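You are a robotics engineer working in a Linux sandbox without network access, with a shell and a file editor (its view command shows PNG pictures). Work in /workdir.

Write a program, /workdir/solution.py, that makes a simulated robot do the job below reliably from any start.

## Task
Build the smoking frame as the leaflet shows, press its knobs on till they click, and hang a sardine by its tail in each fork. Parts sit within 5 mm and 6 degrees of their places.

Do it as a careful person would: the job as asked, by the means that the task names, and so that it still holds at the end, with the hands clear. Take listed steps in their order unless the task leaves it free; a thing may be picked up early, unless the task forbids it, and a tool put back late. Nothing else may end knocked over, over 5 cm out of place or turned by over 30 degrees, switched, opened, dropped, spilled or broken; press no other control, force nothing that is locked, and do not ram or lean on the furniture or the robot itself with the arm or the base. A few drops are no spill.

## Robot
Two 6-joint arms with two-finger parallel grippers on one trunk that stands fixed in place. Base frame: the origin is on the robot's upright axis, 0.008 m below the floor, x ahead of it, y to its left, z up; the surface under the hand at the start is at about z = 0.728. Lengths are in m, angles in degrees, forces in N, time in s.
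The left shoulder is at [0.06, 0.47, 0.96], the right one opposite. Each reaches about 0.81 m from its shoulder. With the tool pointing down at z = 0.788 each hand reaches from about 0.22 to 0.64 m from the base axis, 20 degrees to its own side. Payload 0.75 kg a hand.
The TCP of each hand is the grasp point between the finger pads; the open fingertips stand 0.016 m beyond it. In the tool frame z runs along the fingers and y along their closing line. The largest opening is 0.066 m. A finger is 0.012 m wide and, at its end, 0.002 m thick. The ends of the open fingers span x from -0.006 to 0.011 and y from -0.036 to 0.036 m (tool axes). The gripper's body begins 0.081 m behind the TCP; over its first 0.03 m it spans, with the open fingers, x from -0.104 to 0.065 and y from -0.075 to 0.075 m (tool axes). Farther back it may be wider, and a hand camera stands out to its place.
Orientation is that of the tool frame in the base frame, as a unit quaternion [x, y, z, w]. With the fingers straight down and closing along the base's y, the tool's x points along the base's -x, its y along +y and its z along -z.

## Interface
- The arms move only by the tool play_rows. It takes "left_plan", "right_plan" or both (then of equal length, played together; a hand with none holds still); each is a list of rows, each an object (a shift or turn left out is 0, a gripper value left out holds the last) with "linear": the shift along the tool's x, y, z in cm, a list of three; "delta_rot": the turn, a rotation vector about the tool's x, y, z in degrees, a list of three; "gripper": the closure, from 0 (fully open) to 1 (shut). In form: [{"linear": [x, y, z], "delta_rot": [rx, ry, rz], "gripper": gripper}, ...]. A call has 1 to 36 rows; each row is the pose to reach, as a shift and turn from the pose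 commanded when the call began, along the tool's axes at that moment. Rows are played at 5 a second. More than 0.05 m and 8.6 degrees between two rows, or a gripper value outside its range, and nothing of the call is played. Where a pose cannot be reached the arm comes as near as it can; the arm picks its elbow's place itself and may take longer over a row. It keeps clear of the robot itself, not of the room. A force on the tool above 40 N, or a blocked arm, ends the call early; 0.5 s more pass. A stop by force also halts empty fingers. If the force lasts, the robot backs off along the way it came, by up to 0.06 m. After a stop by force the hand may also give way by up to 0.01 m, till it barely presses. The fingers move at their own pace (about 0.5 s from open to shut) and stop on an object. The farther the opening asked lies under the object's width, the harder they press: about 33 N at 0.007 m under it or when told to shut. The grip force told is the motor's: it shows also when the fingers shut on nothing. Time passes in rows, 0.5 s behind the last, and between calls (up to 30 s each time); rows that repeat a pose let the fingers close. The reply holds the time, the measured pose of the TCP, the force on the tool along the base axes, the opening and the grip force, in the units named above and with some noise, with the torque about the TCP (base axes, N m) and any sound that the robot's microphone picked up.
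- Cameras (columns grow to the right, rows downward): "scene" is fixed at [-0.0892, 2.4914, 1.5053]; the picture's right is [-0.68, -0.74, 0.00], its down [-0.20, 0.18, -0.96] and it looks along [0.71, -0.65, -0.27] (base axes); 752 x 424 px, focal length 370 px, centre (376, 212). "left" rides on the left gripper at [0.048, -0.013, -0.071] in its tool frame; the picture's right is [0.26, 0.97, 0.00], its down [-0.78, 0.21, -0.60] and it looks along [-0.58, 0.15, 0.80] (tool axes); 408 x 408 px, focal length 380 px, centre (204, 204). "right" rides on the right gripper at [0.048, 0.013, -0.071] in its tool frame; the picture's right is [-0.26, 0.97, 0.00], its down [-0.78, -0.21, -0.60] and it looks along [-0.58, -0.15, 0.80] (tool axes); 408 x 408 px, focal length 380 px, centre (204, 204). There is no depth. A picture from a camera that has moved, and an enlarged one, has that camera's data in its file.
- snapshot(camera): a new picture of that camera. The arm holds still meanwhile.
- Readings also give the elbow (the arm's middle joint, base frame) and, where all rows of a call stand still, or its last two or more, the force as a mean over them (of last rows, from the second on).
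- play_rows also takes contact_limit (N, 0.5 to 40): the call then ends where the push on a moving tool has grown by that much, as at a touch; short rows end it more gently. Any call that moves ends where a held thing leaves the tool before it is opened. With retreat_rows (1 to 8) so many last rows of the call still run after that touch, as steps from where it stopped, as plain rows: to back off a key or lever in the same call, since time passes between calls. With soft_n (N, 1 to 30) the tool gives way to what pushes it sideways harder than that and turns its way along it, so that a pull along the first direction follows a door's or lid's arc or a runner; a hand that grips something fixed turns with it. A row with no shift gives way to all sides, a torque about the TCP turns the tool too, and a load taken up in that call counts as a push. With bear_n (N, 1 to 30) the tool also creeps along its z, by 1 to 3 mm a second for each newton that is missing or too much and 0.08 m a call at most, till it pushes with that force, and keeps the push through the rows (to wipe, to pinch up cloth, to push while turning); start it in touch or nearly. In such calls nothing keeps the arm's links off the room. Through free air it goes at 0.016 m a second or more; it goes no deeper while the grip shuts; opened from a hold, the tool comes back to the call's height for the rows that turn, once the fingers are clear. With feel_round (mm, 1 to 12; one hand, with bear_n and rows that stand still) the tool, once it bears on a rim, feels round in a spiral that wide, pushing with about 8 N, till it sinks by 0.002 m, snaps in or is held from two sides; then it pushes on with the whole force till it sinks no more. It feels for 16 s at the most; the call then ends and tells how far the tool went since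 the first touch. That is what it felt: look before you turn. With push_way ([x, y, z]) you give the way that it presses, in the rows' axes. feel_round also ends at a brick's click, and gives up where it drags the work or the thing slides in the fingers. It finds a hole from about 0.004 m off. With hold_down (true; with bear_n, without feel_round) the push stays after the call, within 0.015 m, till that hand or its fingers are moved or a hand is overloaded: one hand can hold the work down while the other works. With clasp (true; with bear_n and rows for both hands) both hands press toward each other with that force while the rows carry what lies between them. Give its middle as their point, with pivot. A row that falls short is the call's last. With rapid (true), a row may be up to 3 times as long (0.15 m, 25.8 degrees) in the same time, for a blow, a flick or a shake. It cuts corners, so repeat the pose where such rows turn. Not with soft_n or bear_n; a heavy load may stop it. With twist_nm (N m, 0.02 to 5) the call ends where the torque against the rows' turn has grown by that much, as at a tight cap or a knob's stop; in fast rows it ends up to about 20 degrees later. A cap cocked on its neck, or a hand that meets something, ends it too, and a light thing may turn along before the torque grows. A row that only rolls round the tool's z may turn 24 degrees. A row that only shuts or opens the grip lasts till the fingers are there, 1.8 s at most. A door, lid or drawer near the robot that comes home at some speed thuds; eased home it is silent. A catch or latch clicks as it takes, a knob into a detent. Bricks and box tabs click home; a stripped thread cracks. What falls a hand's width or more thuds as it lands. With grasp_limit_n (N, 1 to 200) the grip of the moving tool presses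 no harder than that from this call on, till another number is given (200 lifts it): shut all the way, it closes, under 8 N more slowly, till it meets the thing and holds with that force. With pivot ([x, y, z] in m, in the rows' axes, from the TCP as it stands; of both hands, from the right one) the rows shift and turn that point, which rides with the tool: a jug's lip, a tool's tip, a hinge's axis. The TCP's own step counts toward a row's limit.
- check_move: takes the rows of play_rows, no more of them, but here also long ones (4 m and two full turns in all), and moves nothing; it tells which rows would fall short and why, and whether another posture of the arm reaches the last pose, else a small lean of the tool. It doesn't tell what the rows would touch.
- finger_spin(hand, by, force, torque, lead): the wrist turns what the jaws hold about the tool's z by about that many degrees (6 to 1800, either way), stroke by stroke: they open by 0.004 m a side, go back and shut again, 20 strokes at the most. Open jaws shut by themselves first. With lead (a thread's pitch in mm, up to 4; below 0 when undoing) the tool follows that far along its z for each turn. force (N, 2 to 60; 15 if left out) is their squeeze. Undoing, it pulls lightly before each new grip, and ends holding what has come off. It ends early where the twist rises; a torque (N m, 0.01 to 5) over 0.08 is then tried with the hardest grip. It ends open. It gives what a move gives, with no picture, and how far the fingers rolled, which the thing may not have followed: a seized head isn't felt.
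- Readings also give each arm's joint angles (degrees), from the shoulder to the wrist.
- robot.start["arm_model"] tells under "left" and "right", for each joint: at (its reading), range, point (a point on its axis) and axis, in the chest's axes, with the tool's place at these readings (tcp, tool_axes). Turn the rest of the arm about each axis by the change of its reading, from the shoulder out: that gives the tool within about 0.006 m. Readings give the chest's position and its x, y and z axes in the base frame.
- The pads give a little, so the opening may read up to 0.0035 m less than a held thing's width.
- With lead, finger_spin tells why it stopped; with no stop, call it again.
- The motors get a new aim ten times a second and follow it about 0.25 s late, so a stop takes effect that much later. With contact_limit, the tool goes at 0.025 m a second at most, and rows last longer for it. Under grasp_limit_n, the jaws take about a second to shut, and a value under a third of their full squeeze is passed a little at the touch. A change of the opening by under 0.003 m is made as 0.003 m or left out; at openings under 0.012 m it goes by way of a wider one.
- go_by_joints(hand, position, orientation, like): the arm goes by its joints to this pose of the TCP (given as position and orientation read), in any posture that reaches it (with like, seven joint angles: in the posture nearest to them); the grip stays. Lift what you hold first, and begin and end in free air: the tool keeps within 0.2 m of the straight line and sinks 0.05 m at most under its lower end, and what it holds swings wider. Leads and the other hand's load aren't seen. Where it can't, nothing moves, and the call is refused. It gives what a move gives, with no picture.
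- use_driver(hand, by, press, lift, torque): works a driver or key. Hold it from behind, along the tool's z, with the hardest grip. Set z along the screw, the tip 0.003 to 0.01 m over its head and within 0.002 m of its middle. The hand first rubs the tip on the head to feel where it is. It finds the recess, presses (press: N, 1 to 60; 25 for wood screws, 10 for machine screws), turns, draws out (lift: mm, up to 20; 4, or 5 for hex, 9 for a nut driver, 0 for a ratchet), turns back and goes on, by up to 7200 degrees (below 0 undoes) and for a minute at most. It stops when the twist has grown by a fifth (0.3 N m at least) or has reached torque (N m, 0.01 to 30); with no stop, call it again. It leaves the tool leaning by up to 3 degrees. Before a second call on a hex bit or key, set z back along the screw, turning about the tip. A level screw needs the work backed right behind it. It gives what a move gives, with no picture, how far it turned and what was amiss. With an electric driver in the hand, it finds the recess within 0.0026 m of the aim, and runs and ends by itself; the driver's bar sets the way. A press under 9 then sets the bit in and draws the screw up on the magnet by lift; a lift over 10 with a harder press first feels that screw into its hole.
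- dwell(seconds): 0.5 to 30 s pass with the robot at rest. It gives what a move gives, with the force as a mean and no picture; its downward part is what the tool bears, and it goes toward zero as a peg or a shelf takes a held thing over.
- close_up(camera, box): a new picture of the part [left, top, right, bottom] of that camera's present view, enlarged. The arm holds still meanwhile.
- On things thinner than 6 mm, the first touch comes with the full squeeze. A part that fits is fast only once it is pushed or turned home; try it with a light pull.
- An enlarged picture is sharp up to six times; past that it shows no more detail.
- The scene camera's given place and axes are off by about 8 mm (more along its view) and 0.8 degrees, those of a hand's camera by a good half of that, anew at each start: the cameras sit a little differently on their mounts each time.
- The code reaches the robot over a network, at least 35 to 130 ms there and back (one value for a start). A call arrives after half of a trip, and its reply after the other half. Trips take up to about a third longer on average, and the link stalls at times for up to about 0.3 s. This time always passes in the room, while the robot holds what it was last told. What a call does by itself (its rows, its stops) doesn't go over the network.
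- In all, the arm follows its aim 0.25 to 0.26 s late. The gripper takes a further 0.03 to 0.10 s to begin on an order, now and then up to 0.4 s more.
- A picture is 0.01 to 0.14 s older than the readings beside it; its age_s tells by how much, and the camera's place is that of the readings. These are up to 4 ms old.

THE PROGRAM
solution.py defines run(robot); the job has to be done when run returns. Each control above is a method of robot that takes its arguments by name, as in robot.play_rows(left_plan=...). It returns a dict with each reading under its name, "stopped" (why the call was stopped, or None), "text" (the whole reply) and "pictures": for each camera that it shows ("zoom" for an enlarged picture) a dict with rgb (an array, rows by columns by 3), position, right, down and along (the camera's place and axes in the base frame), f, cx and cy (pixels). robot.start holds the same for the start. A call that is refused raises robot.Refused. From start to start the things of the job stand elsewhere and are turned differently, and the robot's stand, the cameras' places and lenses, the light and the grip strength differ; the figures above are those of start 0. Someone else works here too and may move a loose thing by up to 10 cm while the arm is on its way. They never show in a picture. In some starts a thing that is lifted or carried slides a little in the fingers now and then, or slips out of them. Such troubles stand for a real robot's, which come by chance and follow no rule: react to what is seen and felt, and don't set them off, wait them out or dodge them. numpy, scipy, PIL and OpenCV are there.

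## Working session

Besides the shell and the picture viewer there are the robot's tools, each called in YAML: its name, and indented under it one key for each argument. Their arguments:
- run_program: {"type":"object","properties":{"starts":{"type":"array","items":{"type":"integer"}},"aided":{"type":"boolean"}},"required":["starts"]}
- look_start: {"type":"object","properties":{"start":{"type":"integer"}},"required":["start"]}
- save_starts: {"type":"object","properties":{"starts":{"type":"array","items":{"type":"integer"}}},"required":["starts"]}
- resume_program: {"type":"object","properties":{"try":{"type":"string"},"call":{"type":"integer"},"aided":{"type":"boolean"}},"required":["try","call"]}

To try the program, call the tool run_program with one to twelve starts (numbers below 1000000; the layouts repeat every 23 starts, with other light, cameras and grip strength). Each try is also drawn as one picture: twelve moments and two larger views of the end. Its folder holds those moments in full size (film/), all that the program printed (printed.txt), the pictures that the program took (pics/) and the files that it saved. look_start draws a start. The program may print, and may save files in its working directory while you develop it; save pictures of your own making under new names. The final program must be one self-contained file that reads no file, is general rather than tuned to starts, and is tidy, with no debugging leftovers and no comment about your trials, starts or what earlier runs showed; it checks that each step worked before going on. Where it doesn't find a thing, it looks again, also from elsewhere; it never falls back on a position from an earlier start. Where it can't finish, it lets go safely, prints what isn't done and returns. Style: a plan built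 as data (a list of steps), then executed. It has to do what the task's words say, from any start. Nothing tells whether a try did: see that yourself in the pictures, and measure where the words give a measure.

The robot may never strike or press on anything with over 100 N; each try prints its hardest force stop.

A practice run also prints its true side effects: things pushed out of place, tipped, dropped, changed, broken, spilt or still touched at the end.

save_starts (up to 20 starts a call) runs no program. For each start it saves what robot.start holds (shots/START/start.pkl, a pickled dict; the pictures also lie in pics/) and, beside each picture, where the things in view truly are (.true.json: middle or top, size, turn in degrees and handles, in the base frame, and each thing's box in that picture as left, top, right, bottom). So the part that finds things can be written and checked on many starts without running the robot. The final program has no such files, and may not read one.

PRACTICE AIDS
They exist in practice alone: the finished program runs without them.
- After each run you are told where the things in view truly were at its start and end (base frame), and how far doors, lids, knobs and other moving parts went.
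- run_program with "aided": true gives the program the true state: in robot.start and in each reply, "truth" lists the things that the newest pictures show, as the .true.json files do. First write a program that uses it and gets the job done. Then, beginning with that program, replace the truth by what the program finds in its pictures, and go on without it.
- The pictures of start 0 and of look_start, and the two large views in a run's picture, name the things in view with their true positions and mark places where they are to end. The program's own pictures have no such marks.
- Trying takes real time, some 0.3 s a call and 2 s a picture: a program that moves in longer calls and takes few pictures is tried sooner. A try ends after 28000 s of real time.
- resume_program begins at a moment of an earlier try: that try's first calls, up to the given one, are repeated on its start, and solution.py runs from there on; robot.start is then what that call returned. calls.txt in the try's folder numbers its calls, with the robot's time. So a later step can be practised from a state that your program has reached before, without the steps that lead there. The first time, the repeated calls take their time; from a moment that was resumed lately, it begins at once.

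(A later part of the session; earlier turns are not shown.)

View /workdir/my/scenes.png

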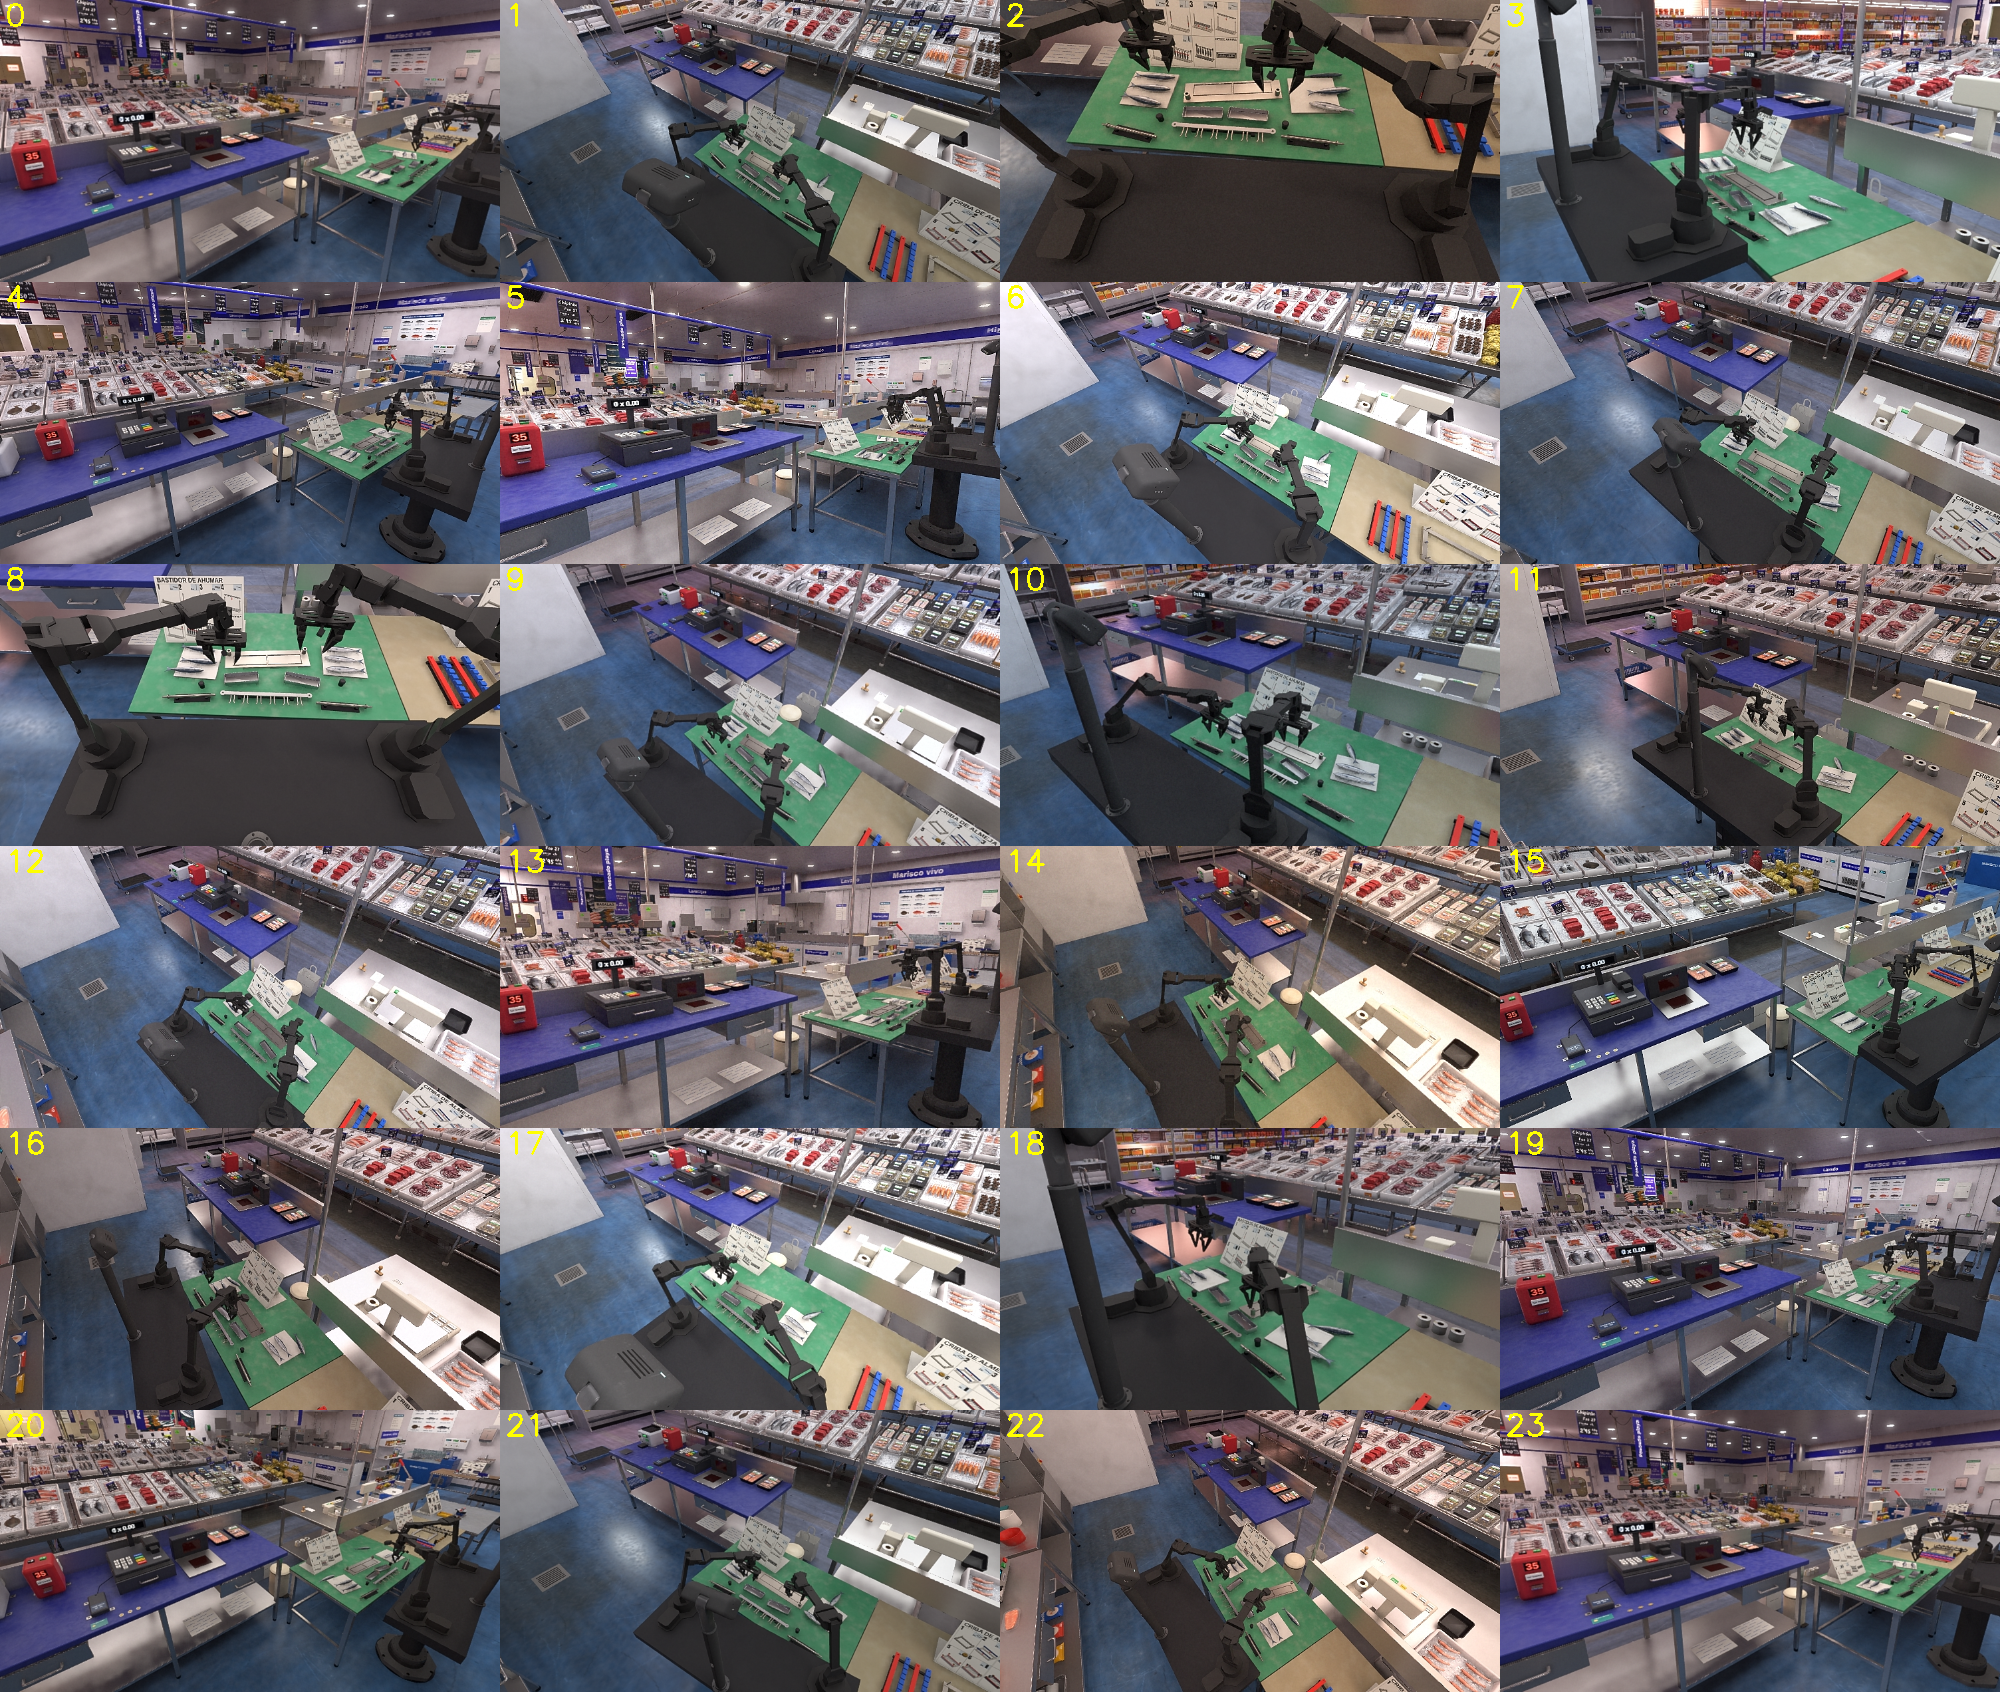

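```bash
cd /workdir; cat > solution.py <<'E'
import numpy as np, pickle
from scipy.spatial.transform import Rotation as Rot
def run(robot):
    print([a for a in dir(robot) if not a.startswith('_')])
    n=12
    # lift both hands away
    r=robot.play_rows(left_plan=[{"linear":[0,30*(i+1)/n,-5*(i+1)/n]} for i in range(n)],right_plan=[{"linear":[0,-25*(i+1)/n,0]} for i in range(n)])
    print(r['text']); print(r.keys(), r['pictures'].keys())
    r=robot.snapshot(camera='scene')
    print(r['text']); print(r.keys(), r['pictures'].keys())
    for box in ([220,10,380,130],[320,110,480,200],[320,160,480,250],[230,120,350,220],[460,120,580,230]):
        r=robot.close_up(camera='scene',box=box)
        print(r['text']); print({k:(v.shape if k=='rgb' else v) for k,v in r['pictures']['zoom'].items()})
    print(r.get('truth'))
E
```

```text
(no output)
```

run_program:
  starts: [8]
  aided: true

```text
start 8: the program ran to its end; ended at 3 s after 7 calls; force stops 0; side effects: none; picture: runs/004_start8/film.png
truly, at the start (base frame, m): frame base middle [0.57, -0.057, 0.742], turned -88.0 degrees; frame post middle [0.338, 0.296, 0.741], turned 3.0 degrees; drip trough middle [0.441, 0.068, 0.735], turned -85.0 degrees; frame post middle [0.294, -0.376, 0.741], turned 175.0 degrees; drip trough middle [0.429, -0.213, 0.735], turned -104.0 degrees; fork bar middle [0.324, -0.043, 0.743], turned -92.0 degrees; brined sardine middle [0.488, 0.344, 0.742], turned 86.0 degrees; brined sardine middle [0.544, 0.284, 0.742], turned 82.0 degrees; brined sardine middle [0.63, 0.301, 0.742], turned 78.0 degrees; brined sardine middle [0.488, -0.429, 0.742], turned -93.0 degrees; brined sardine middle [0.554, -0.436, 0.742], turned -98.0 degrees; brined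 sardine middle [0.62, -0.443, 0.742], turned -95.0 degrees; lock knob middle [0.401, 0.248, 0.739], turned -108.0 degrees; lock knob middle [0.415, -0.393, 0.739], turned -121.0 degrees; bar rest middle [0.345, -0.043, 0.73], turned -92.0 degrees; post cradle middle [0.337, 0.284, 0.732], turned -87.0 degrees
truly, at the end (base frame, m): frame base middle [0.57, -0.057, 0.742], turned -88.0 degrees; frame post middle [0.338, 0.296, 0.741], turned 3.0 degrees; drip trough middle [0.441, 0.068, 0.735], turned -85.0 degrees; frame post middle [0.294, -0.376, 0.741], turned 175.0 degrees; drip trough middle [0.429, -0.213, 0.735], turned -104.0 degrees; fork bar middle [0.324, -0.043, 0.743], turned -92.0 degrees; brined sardine middle [0.488, 0.344, 0.742], turned 86.0 degrees; brined sardine middle [0.544, 0.284, 0.742], turned 82.0 degrees; brined sardine middle [0.63, 0.301, 0.742], turned 78.0 degrees; brined sardine middle [0.488, -0.429, 0.742], turned -93.0 degrees; brined sardine middle [0.554, -0.436, 0.742], turned -98.0 degrees; brined sardine middle [0.62, -0.443, 0.742], turned -95.0 degrees; lock knob middle [0.401, 0.248, 0.739], turned -108.0 degrees; lock knob middle [0.415, -0.393, 0.739], turned -121.0 degrees; post cradle middle [0.337, 0.284, 0.732], turned -87.0 degrees; post cradle middle [0.295, -0.363, 0.732], turned -95.0 degrees
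ay([ 0.0216, -0.9998,  0.    ]), 'down': array([-0.8626, -0.0186, -0.5055]), 'along': array([ 0.5054,  0.0109, -0.8628]), 'f': 1162.2, 'cx': -179.1, 'cy': 354.6, 'age_s': 0.053, 'rgb': (424, 752, 3)}
[{'name': 'frame base', 'centre': [0.57, -0.057, 0.742], 'size': [0.42, 0.11, 0.037], 'yaw': -88.0, 'tilt': 0, 'foot_top_z': [0.723, 0.76]}, {'name': 'frame post', 'centre': [0.338, 0.296, 0.741], 'size': [0.02, 0.02, 0.235], 'yaw': 3.0, 'tilt': 90, 'foot_top_z': [0.73, 0.753]}, {'name': 'drip trough', 'centre': [0.441, 0.068, 0.735], 'size': [0.16, 0.054, 0.024], 'yaw': -85.0, 'tilt': 0, 'foot_top_z': [0.723, 0.747]}, {'name': 'frame post', 'centre': [0.294, -0.376, 0.741], 'size': [0.02, 0.02, 0.235], 'yaw': 175.0, 'tilt': 90, 'foot_top_z': [0.73, 0.753]}, {'name': 'drip trough', 'centre': [0.429, -0.213, 0.735], 'size': [0.16, 0.054, 0.024], 'yaw': -104.0, 'tilt': 0, 'foot_top_z': [0.723, 0.747]}, {'name': 'fork bar', 'centre': [0.324, -0.043, 0.743], 'size': [0.404, 0.069, 0.011], 'yaw': -92.0, 'tilt': 0, 'foot_top_z': [0.737, 0.749]}, {'name': 'brined sardine', 'centre': [0.488, 0.344, 0.742], 'size': [0.187, 0.036, 0.019], 'yaw': 86.0, 'tilt': 1, 'foot_top_z': [0.73, 0.754]}, {'name': 'brined sardine', 'centre': [0.544, 0.284, 0.742], 'size': [0.187, 0.036, 0.019], 'yaw': 82.0, 'tilt': 1, 'foot_top_z': [0.73, 0.754]}, {'name': 'brined sardine', 'centre': [0.63, 0.301, 0.742], 'size': [0.187, 0.036, 0.019], 'yaw': 78.0, 'tilt': 1, 'foot_top_z': [0.73, 0.754]}, {'name': 'brined sardine', 'centre': [0.488, -0.429, 0.742], 'size': [0.187, 0.036, 0.019], 'yaw': -93.0, 'tilt': 1, 'foot_top_z': [0.73, 0.754]}, {'name': 'brined sardine', 'centre': [0.554, -0.436, 0.742], 'size': [0.187, 0.036, 0.019], 'yaw': -98.0, 'tilt': 1, 'foot_top_z': [0.73, 0.754]}, {'name': 'brined sardine',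 'centre': [0.62, -0.443, 0.742], 'size': [0.187, 0.036, 0.019], 'yaw': -95.0, 'tilt': 1, 'foot_top_z': [0.73, 0.754]}, {'name': 'lock knob', 'centre': [0.401, 0.248, 0.739], 'size': [0.028, 0.028, 0.031], 'yaw': -108.0, 'tilt': 0, 'foot_top_z': [0.723, 0.754]}, {'name': 'lock knob', 'centre': [0.415, -0.393, 0.739], 'size': [0.028, 0.028, 0.031], 'yaw': -121.0, 'tilt': 0, 'foot_top_z': [0.723, 0.754]}, {'name': 'post cradle', 'centre': [0.337, 0.284, 0.732], 'size': [0.16, 0.044, 0.018], 'yaw': -87.0, 'tilt': 0, 'foot_top_z': [0.723, 0.741]}, {'name': 'post cradle', 'centre': [0.295, -0.363, 0.732], 'size': [0.16, 0.044, 0.018], 'yaw': -95.0, 'tilt': 0, 'foot_top_z': [0.723, 0.741]}]
```

```bash
cd /workdir; ls -R runs/004_start8; cut -c1-400 runs/004_start8/printed.txt | head -70; cat runs/004_start8/calls.txt | cut -c1-300
```

```text
runs/004_start8:
calls.txt
film
film.png
pics
printed.txt
solution.py

runs/004_start8/film:
00_0s.png
01_0s.png
02_0s.png
03_3s.png
04_3s.png
05_3s.png
06_3s.png
07_3s.png
08_3s.png
09_3s.png
10_3s.png
11_3s.png

runs/004_start8/pics:
000_left.json
000_left.png
000_right.json
000_right.png
000_scene.json
000_scene.png
002_scene.json
002_scene.png
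003_zoom.json
003_zoom.png
004_zoom.json
004_zoom.png
005_zoom.json
005_zoom.png
006_zoom.json
006_zoom.png
007_zoom.json
007_zoom.png
['Refused', 'start']
time_s: 3.0
left_position: [0.3379, 0.4102, 1.0288]
left_orientation: [0.001, 1.0, 0.002, -0.007]
left_wrist_force: [3.6, -0.9, 0.8]
left_ft_torque: [-0.01, -0.04, 0.05]
left_width: 0.066
left_grip_force: 0.1
left_joint angles: [12.1, -13.2, 0.0, 110.3, 0.0, 83.8, 11.9]
left_elbow: [0.0499, 0.4719, 1.266]
right_position: [0.3144, -0.414, 1.0628]
right_orientation: [-0.001, 1.0, -0.003, -0.005]
right_wrist_force: [3.1, 0.9, 1.9]
right_ft_torque: [-0.04, -0.01, -0.04]
right_width: 0.066
right_grip_force: 0.1
right_joint angles: [12.6, -18.2, 0.0, 108.4, -0.3, 90.5, 12.5]
right_elbow: [0.024, -0.4779, 1.2641]
left joints allow a turn about the tool's z of: [180.0, -160.0]
right joints allow a turn about the tool's z of: [160.0, -180.0]
chest position: [-0.0001, -0.0003, 0.96]
chest axes: [[1.0, 0.0, 0.0], [0.0, 1.0, 0.0], [0.0, 0.0, 1.0]]
head pan, tilt: [1.2, 59.6]
dict_keys(['stopped', 'text', 'time_s', 'left_position', 'left_orientation', 'left_wrist_force', 'left_ft_torque', 'left_width', 'left_grip_force', 'left_joint angles', 'left_elbow', 'right_position', 'right_orientation', 'right_wrist_force', 'right_ft_torque', 'right_width', 'right_grip_force', 'right_joint angles', 'right_elbow', "left joints allow a turn about the tool's z of", "right joints al
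taken
dict_keys(['stopped', 'text', 'taken', 'truth', 'pictures']) dict_keys(['scene'])
3.53 times; it has an f, cx and cy of its own
{'position': array([-0.1346,  0.0016,  1.481 ]), 'right': array([ 0.0216, -0.9998,  0.    ]), 'down': array([-0.8626, -0.0186, -0.5055]), 'along': array([ 0.5054,  0.0109, -0.8628]), 'f': 1065.4, 'cx': 644.5, 'cy': 713.7, 'age_s': 0.053, 'rgb': (424, 752, 3)}
4.70 times; it has an f, cx and cy of its own
{'position': array([-0.1346,  0.0016,  1.481 ]), 'right': array([ 0.0216, -0.9998,  0.    ]), 'down': array([-0.8626, -0.0186, -0.5055]), 'along': array([ 0.5054,  0.0109, -0.8628]), 'f': 1417.1, 'cx': 263.2, 'cy': 479.9, 'age_s': 0.036, 'rgb': (424, 752, 3)}
4.70 times; it has an f, cx and cy of its own
{'position': array([-0.1346,  0.0016,  1.481 ]), 'right': array([ 0.0216, -0.9998,  0.    ]), 'down': array([-0.8626, -0.0186, -0.5055]), 'along': array([ 0.5054,  0.0109, -0.8628]), 'f': 1417.1, 'cx': 263.2, 'cy': 244.9, 'age_s': 0.053, 'rgb': (424, 752, 3)}
4.24 times; it has an f, cx and cy of its own
{'position': array([-0.1346,  0.0016,  1.481 ]), 'right': array([ 0.0216, -0.9998,  0.    ]), 'down': array([-0.8626, -0.0186, -0.5055]), 'along': array([ 0.5054,  0.0109, -0.8628]), 'f': 1278.4, 'cx': 740.6, 'cy': 390.1, 'age_s': 0.036, 'rgb': (424, 752, 3)}
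3.85 times; it has an f, cx and cy of its own
{'position': array([-0.1346,  0.0016,  1.481 ]), 'right': array([ 0.0216, -0.9998,  0.    ]), 'down': array([-0.8626, -0.0186, -0.5055]), 'along': array([ 0.5054,  0.0109, -0.8628]), 'f': 1162.2, 'cx': -179.1, 'cy': 354.6, 'age_s': 0.053, 'rgb': (424, 752, 3)}
[{'name': 'frame base', 'centre': [0.57, -0.057, 0.742], 'size': [0.42, 0.11, 0.037], 'yaw': -88.0, 'tilt': 0, 'foot_top_z': [0.723, 0.76]}, {'name': 'frame post', 'centre': [0.338, 0.296, 0.741], 'size': [0.02, 0.02, 0.235], 'yaw': 3.0, 'tilt': 90, 'foot_top_z': [0.73, 0.753]}, {'name': 'drip trough', 'centre': [0.441, 0.068, 0.735], 'size': [0.16, 0.054, 0.024], 'yaw': -85.0, 'tilt': 0, 'foot_to
1 3.0 s play_rows
2 3.0 s snapshot
3 3.0 s close_up
4 3.1 s close_up
5 3.1 s close_up
6 3.2 s close_up
7 3.2 s close_up
```

View /workdir/runs/004_start8/film.png

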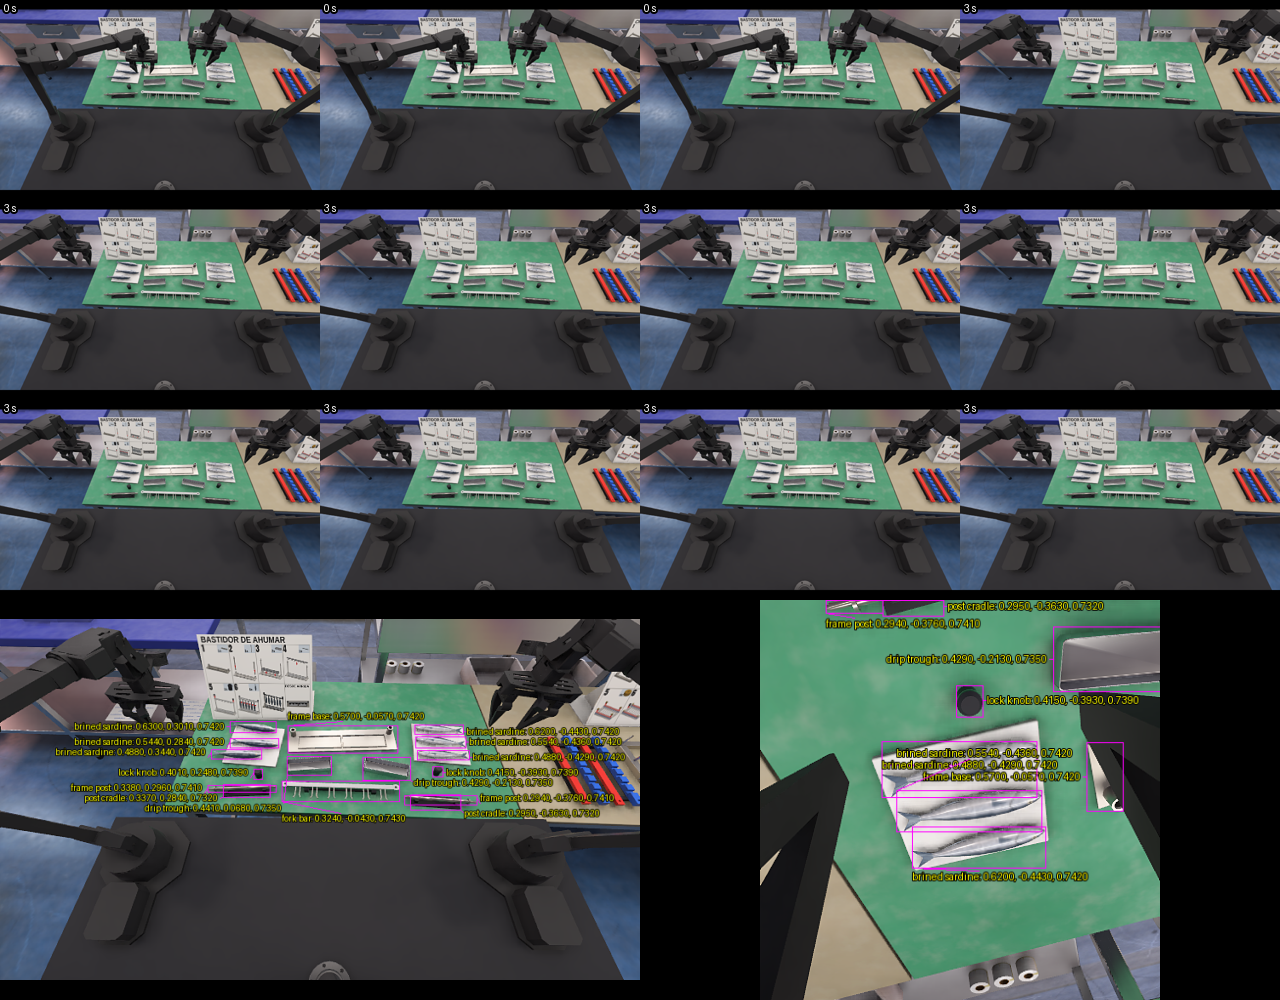

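```bash
cd /workdir; cat > mont.py <<'E'
import sys,cv2,numpy as np,os
def mont(out,files,cols,size=None,label=True):
    ims=[cv2.imread(f) if isinstance(f,str) else f for f in files]
    if size: ims=[cv2.resize(i,(size,int(round(size*i.shape[0]/i.shape[1]))),interpolation=cv2.INTER_AREA if size<i.shape[1] else cv2.INTER_CUBIC) for i in ims]
    h=max(i.shape[0] for i in ims); w=max(i.shape[1] for i in ims)
    rows=(len(ims)+cols-1)//cols
    m=np.zeros((rows*h,cols*w,3),np.uint8)
    for k,i in enumerate(ims):
        i=np.ascontiguousarray(i)
        if label and isinstance(files[k],str): cv2.putText(i,os.path.basename(files[k])[:-4],(3,14),0,0.5,(0,255,255),1)
        m[k//cols*h:k//cols*h+i.shape[0],k%cols*w:k%cols*w+i.shape[1]]=i
    cv2.imwrite(out,m)
if __name__=='__main__':
    mont(sys.argv[1],sys.argv[4:],int(sys.argv[2]),int(sys.argv[3]))
E
python3 mont.py my/m.png 2 0 runs/004_start8/pics/00[4567]_zoom.png; python3 mont.py my/m2.png 1 1504 runs/004_start8/pics/003_zoom.png
```

```text
(no output)
```

View /workdir/my/m2.png

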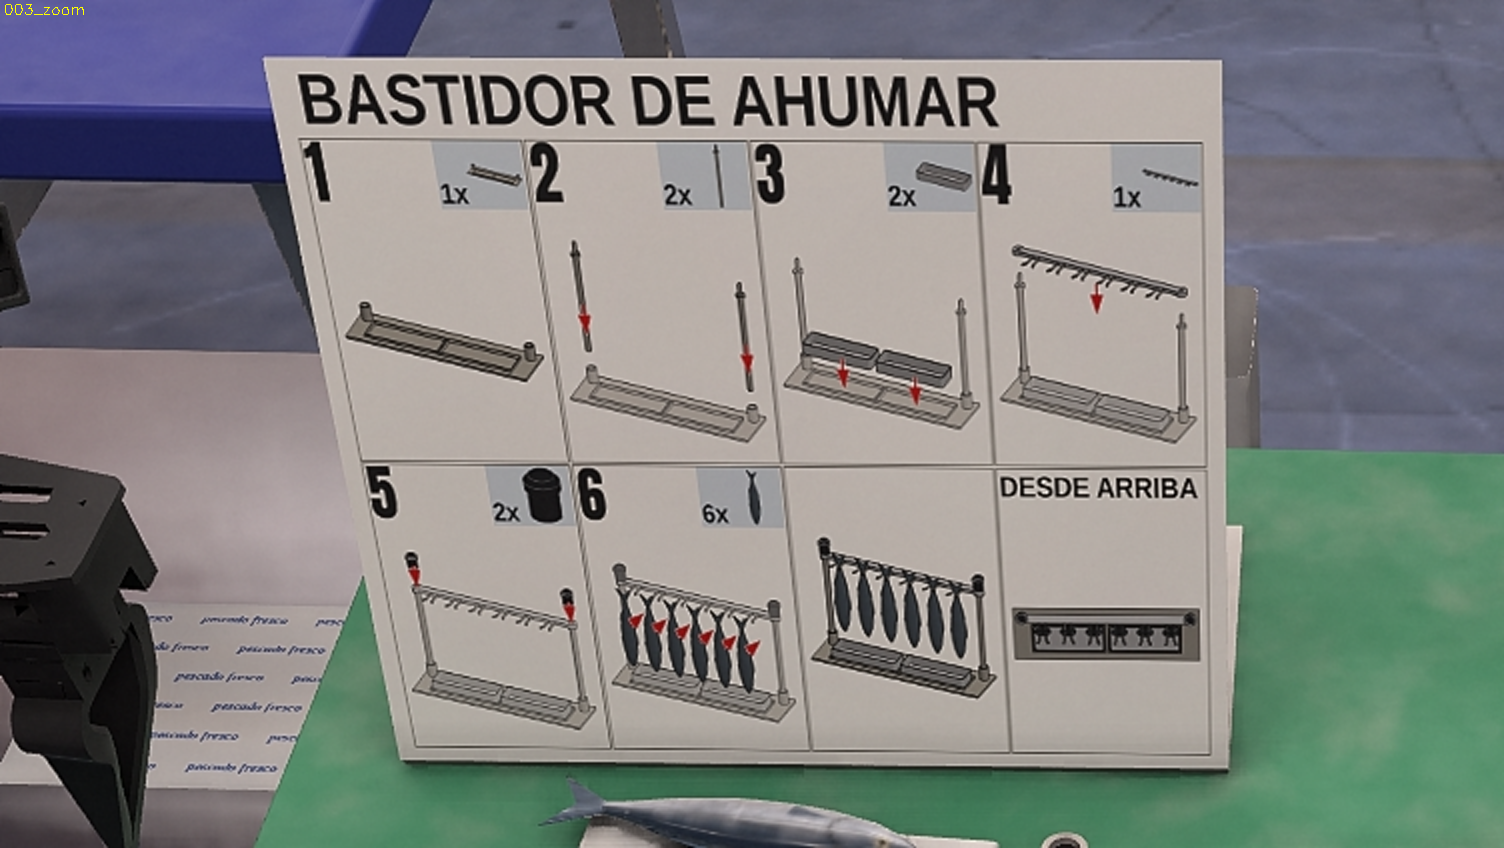

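View /workdir/my/m.png

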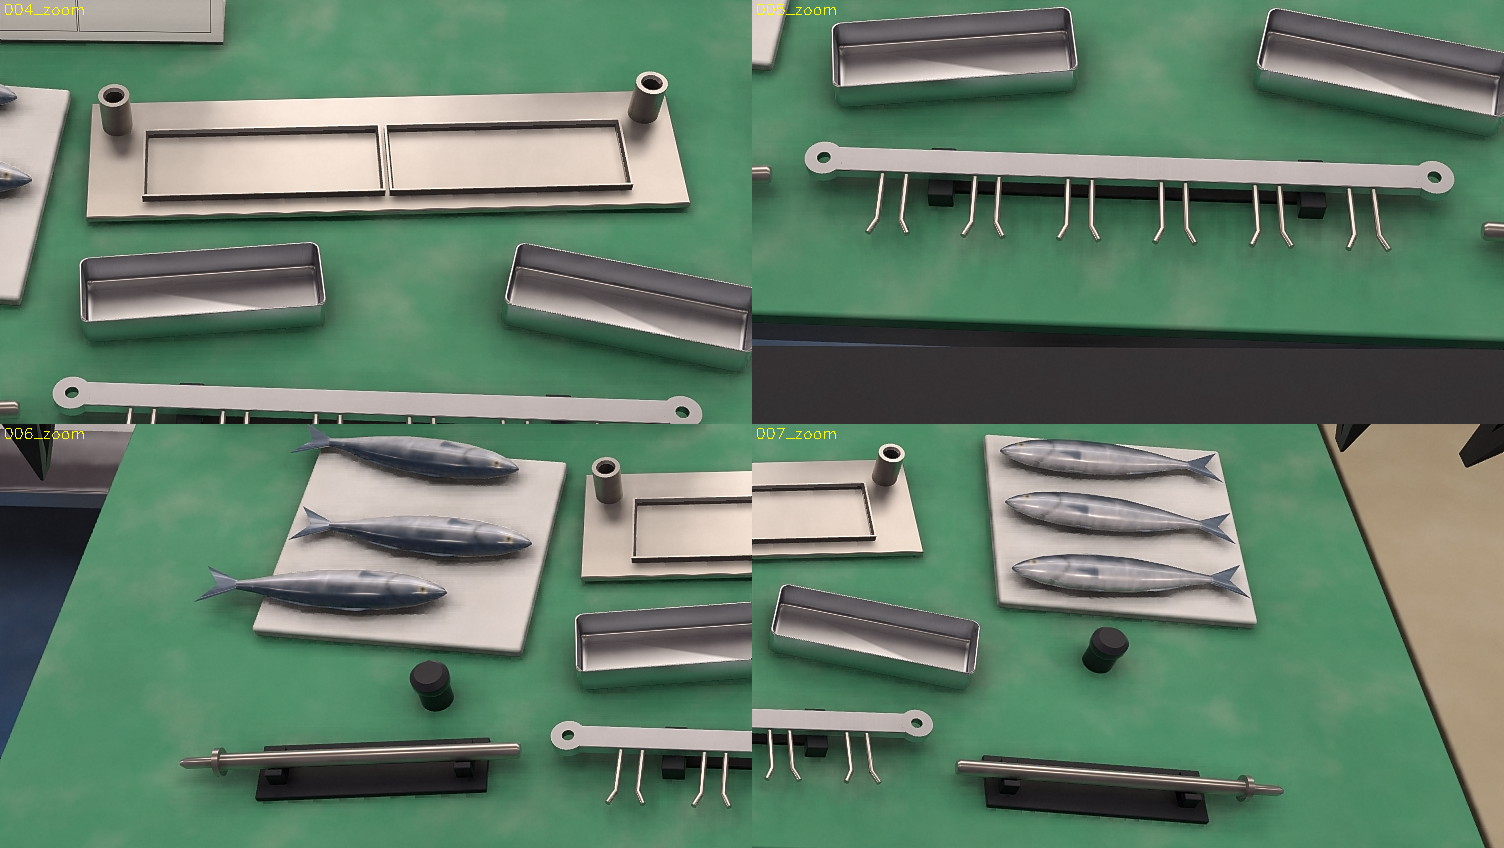

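```bash
cd /workdir; cat > t1.py <<'E'
import pickle,numpy as np,cv2
from scipy.spatial.transform import Rotation as Rot
np.set_printoptions(precision=4,suppress=True,linewidth=200)
def fk(q,s):
    q=np.radians(q); a=Rot.from_euler
    R1=a('z',s*q[0]); e=R1.apply([0.3059*np.sin(q[1]+0.196),0,0.3059*np.cos(q[1]+0.196)])
    Rf=R1*a('y',q[1]+q[3]); w=e+Rf.apply([0,0,0.3]); R=Rf*a('ZYZ',[s*q[4],q[5],s*q[6]])
    return np.array([0.06,-s*0.47,0])+w+R.apply([0,0,0.1997]),R.as_matrix()
ims=[];C={'left':[],'right':[]};E=[]
for st in range(23):
    d=pickle.load(open(f'shots/{st}/start.pkl','rb'))
    for h,s in(('left',-1),('right',1)):
        m=d['arm_model'][h]; p,R=fk(m['at'],s)
        Rt=np.array(m['tool_axes']).T
        c=d['pictures'][h]
        E.append(np.r_[p-m['tcp'],np.abs(R-Rt).max(),np.array(d[h+'_position'])-m['tcp']-d['chest position']])
        C[h].append(np.r_[Rt.T@(c['position']-d[h+'_position']),Rt.T@c['right'],Rt.T@c['down'],Rt.T@c['along']])
    if st<12: ims+= [d['pictures']['left']['rgb'][...,::-1],d['pictures']['right']['rgb'][...,::-1]]
print(np.mean(E,0),np.std(E,0))
for h in C: print(h,np.mean(C[h],0),np.std(C[h],0))
from mont import mont
mont('my/m.png',ims,6,330)
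E
python3 t1.py
```

```text
[-0.0001 -0.      0.0001  0.0009 -0.     -0.      0.    ] [0.     0.     0.     0.0001 0.0001 0.0001 0.0002]
left [ 0.0486 -0.0114 -0.0705  0.2558  0.9667 -0.0002 -0.7757  0.2051 -0.5969 -0.577   0.1528  0.8023] [0.0005 0.0002 0.0004 0.0009 0.0003 0.001  0.0007 0.0011 0.0009 0.0009 0.0008 0.0007]
right [ 0.0467  0.0122 -0.0705 -0.2562  0.9666 -0.0003 -0.7755 -0.2057 -0.5968 -0.5769 -0.1527  0.8024] [0.0002 0.0002 0.0001 0.0009 0.0002 0.0011 0.0007 0.0011 0.0009 0.0009 0.0008 0.0007]
```

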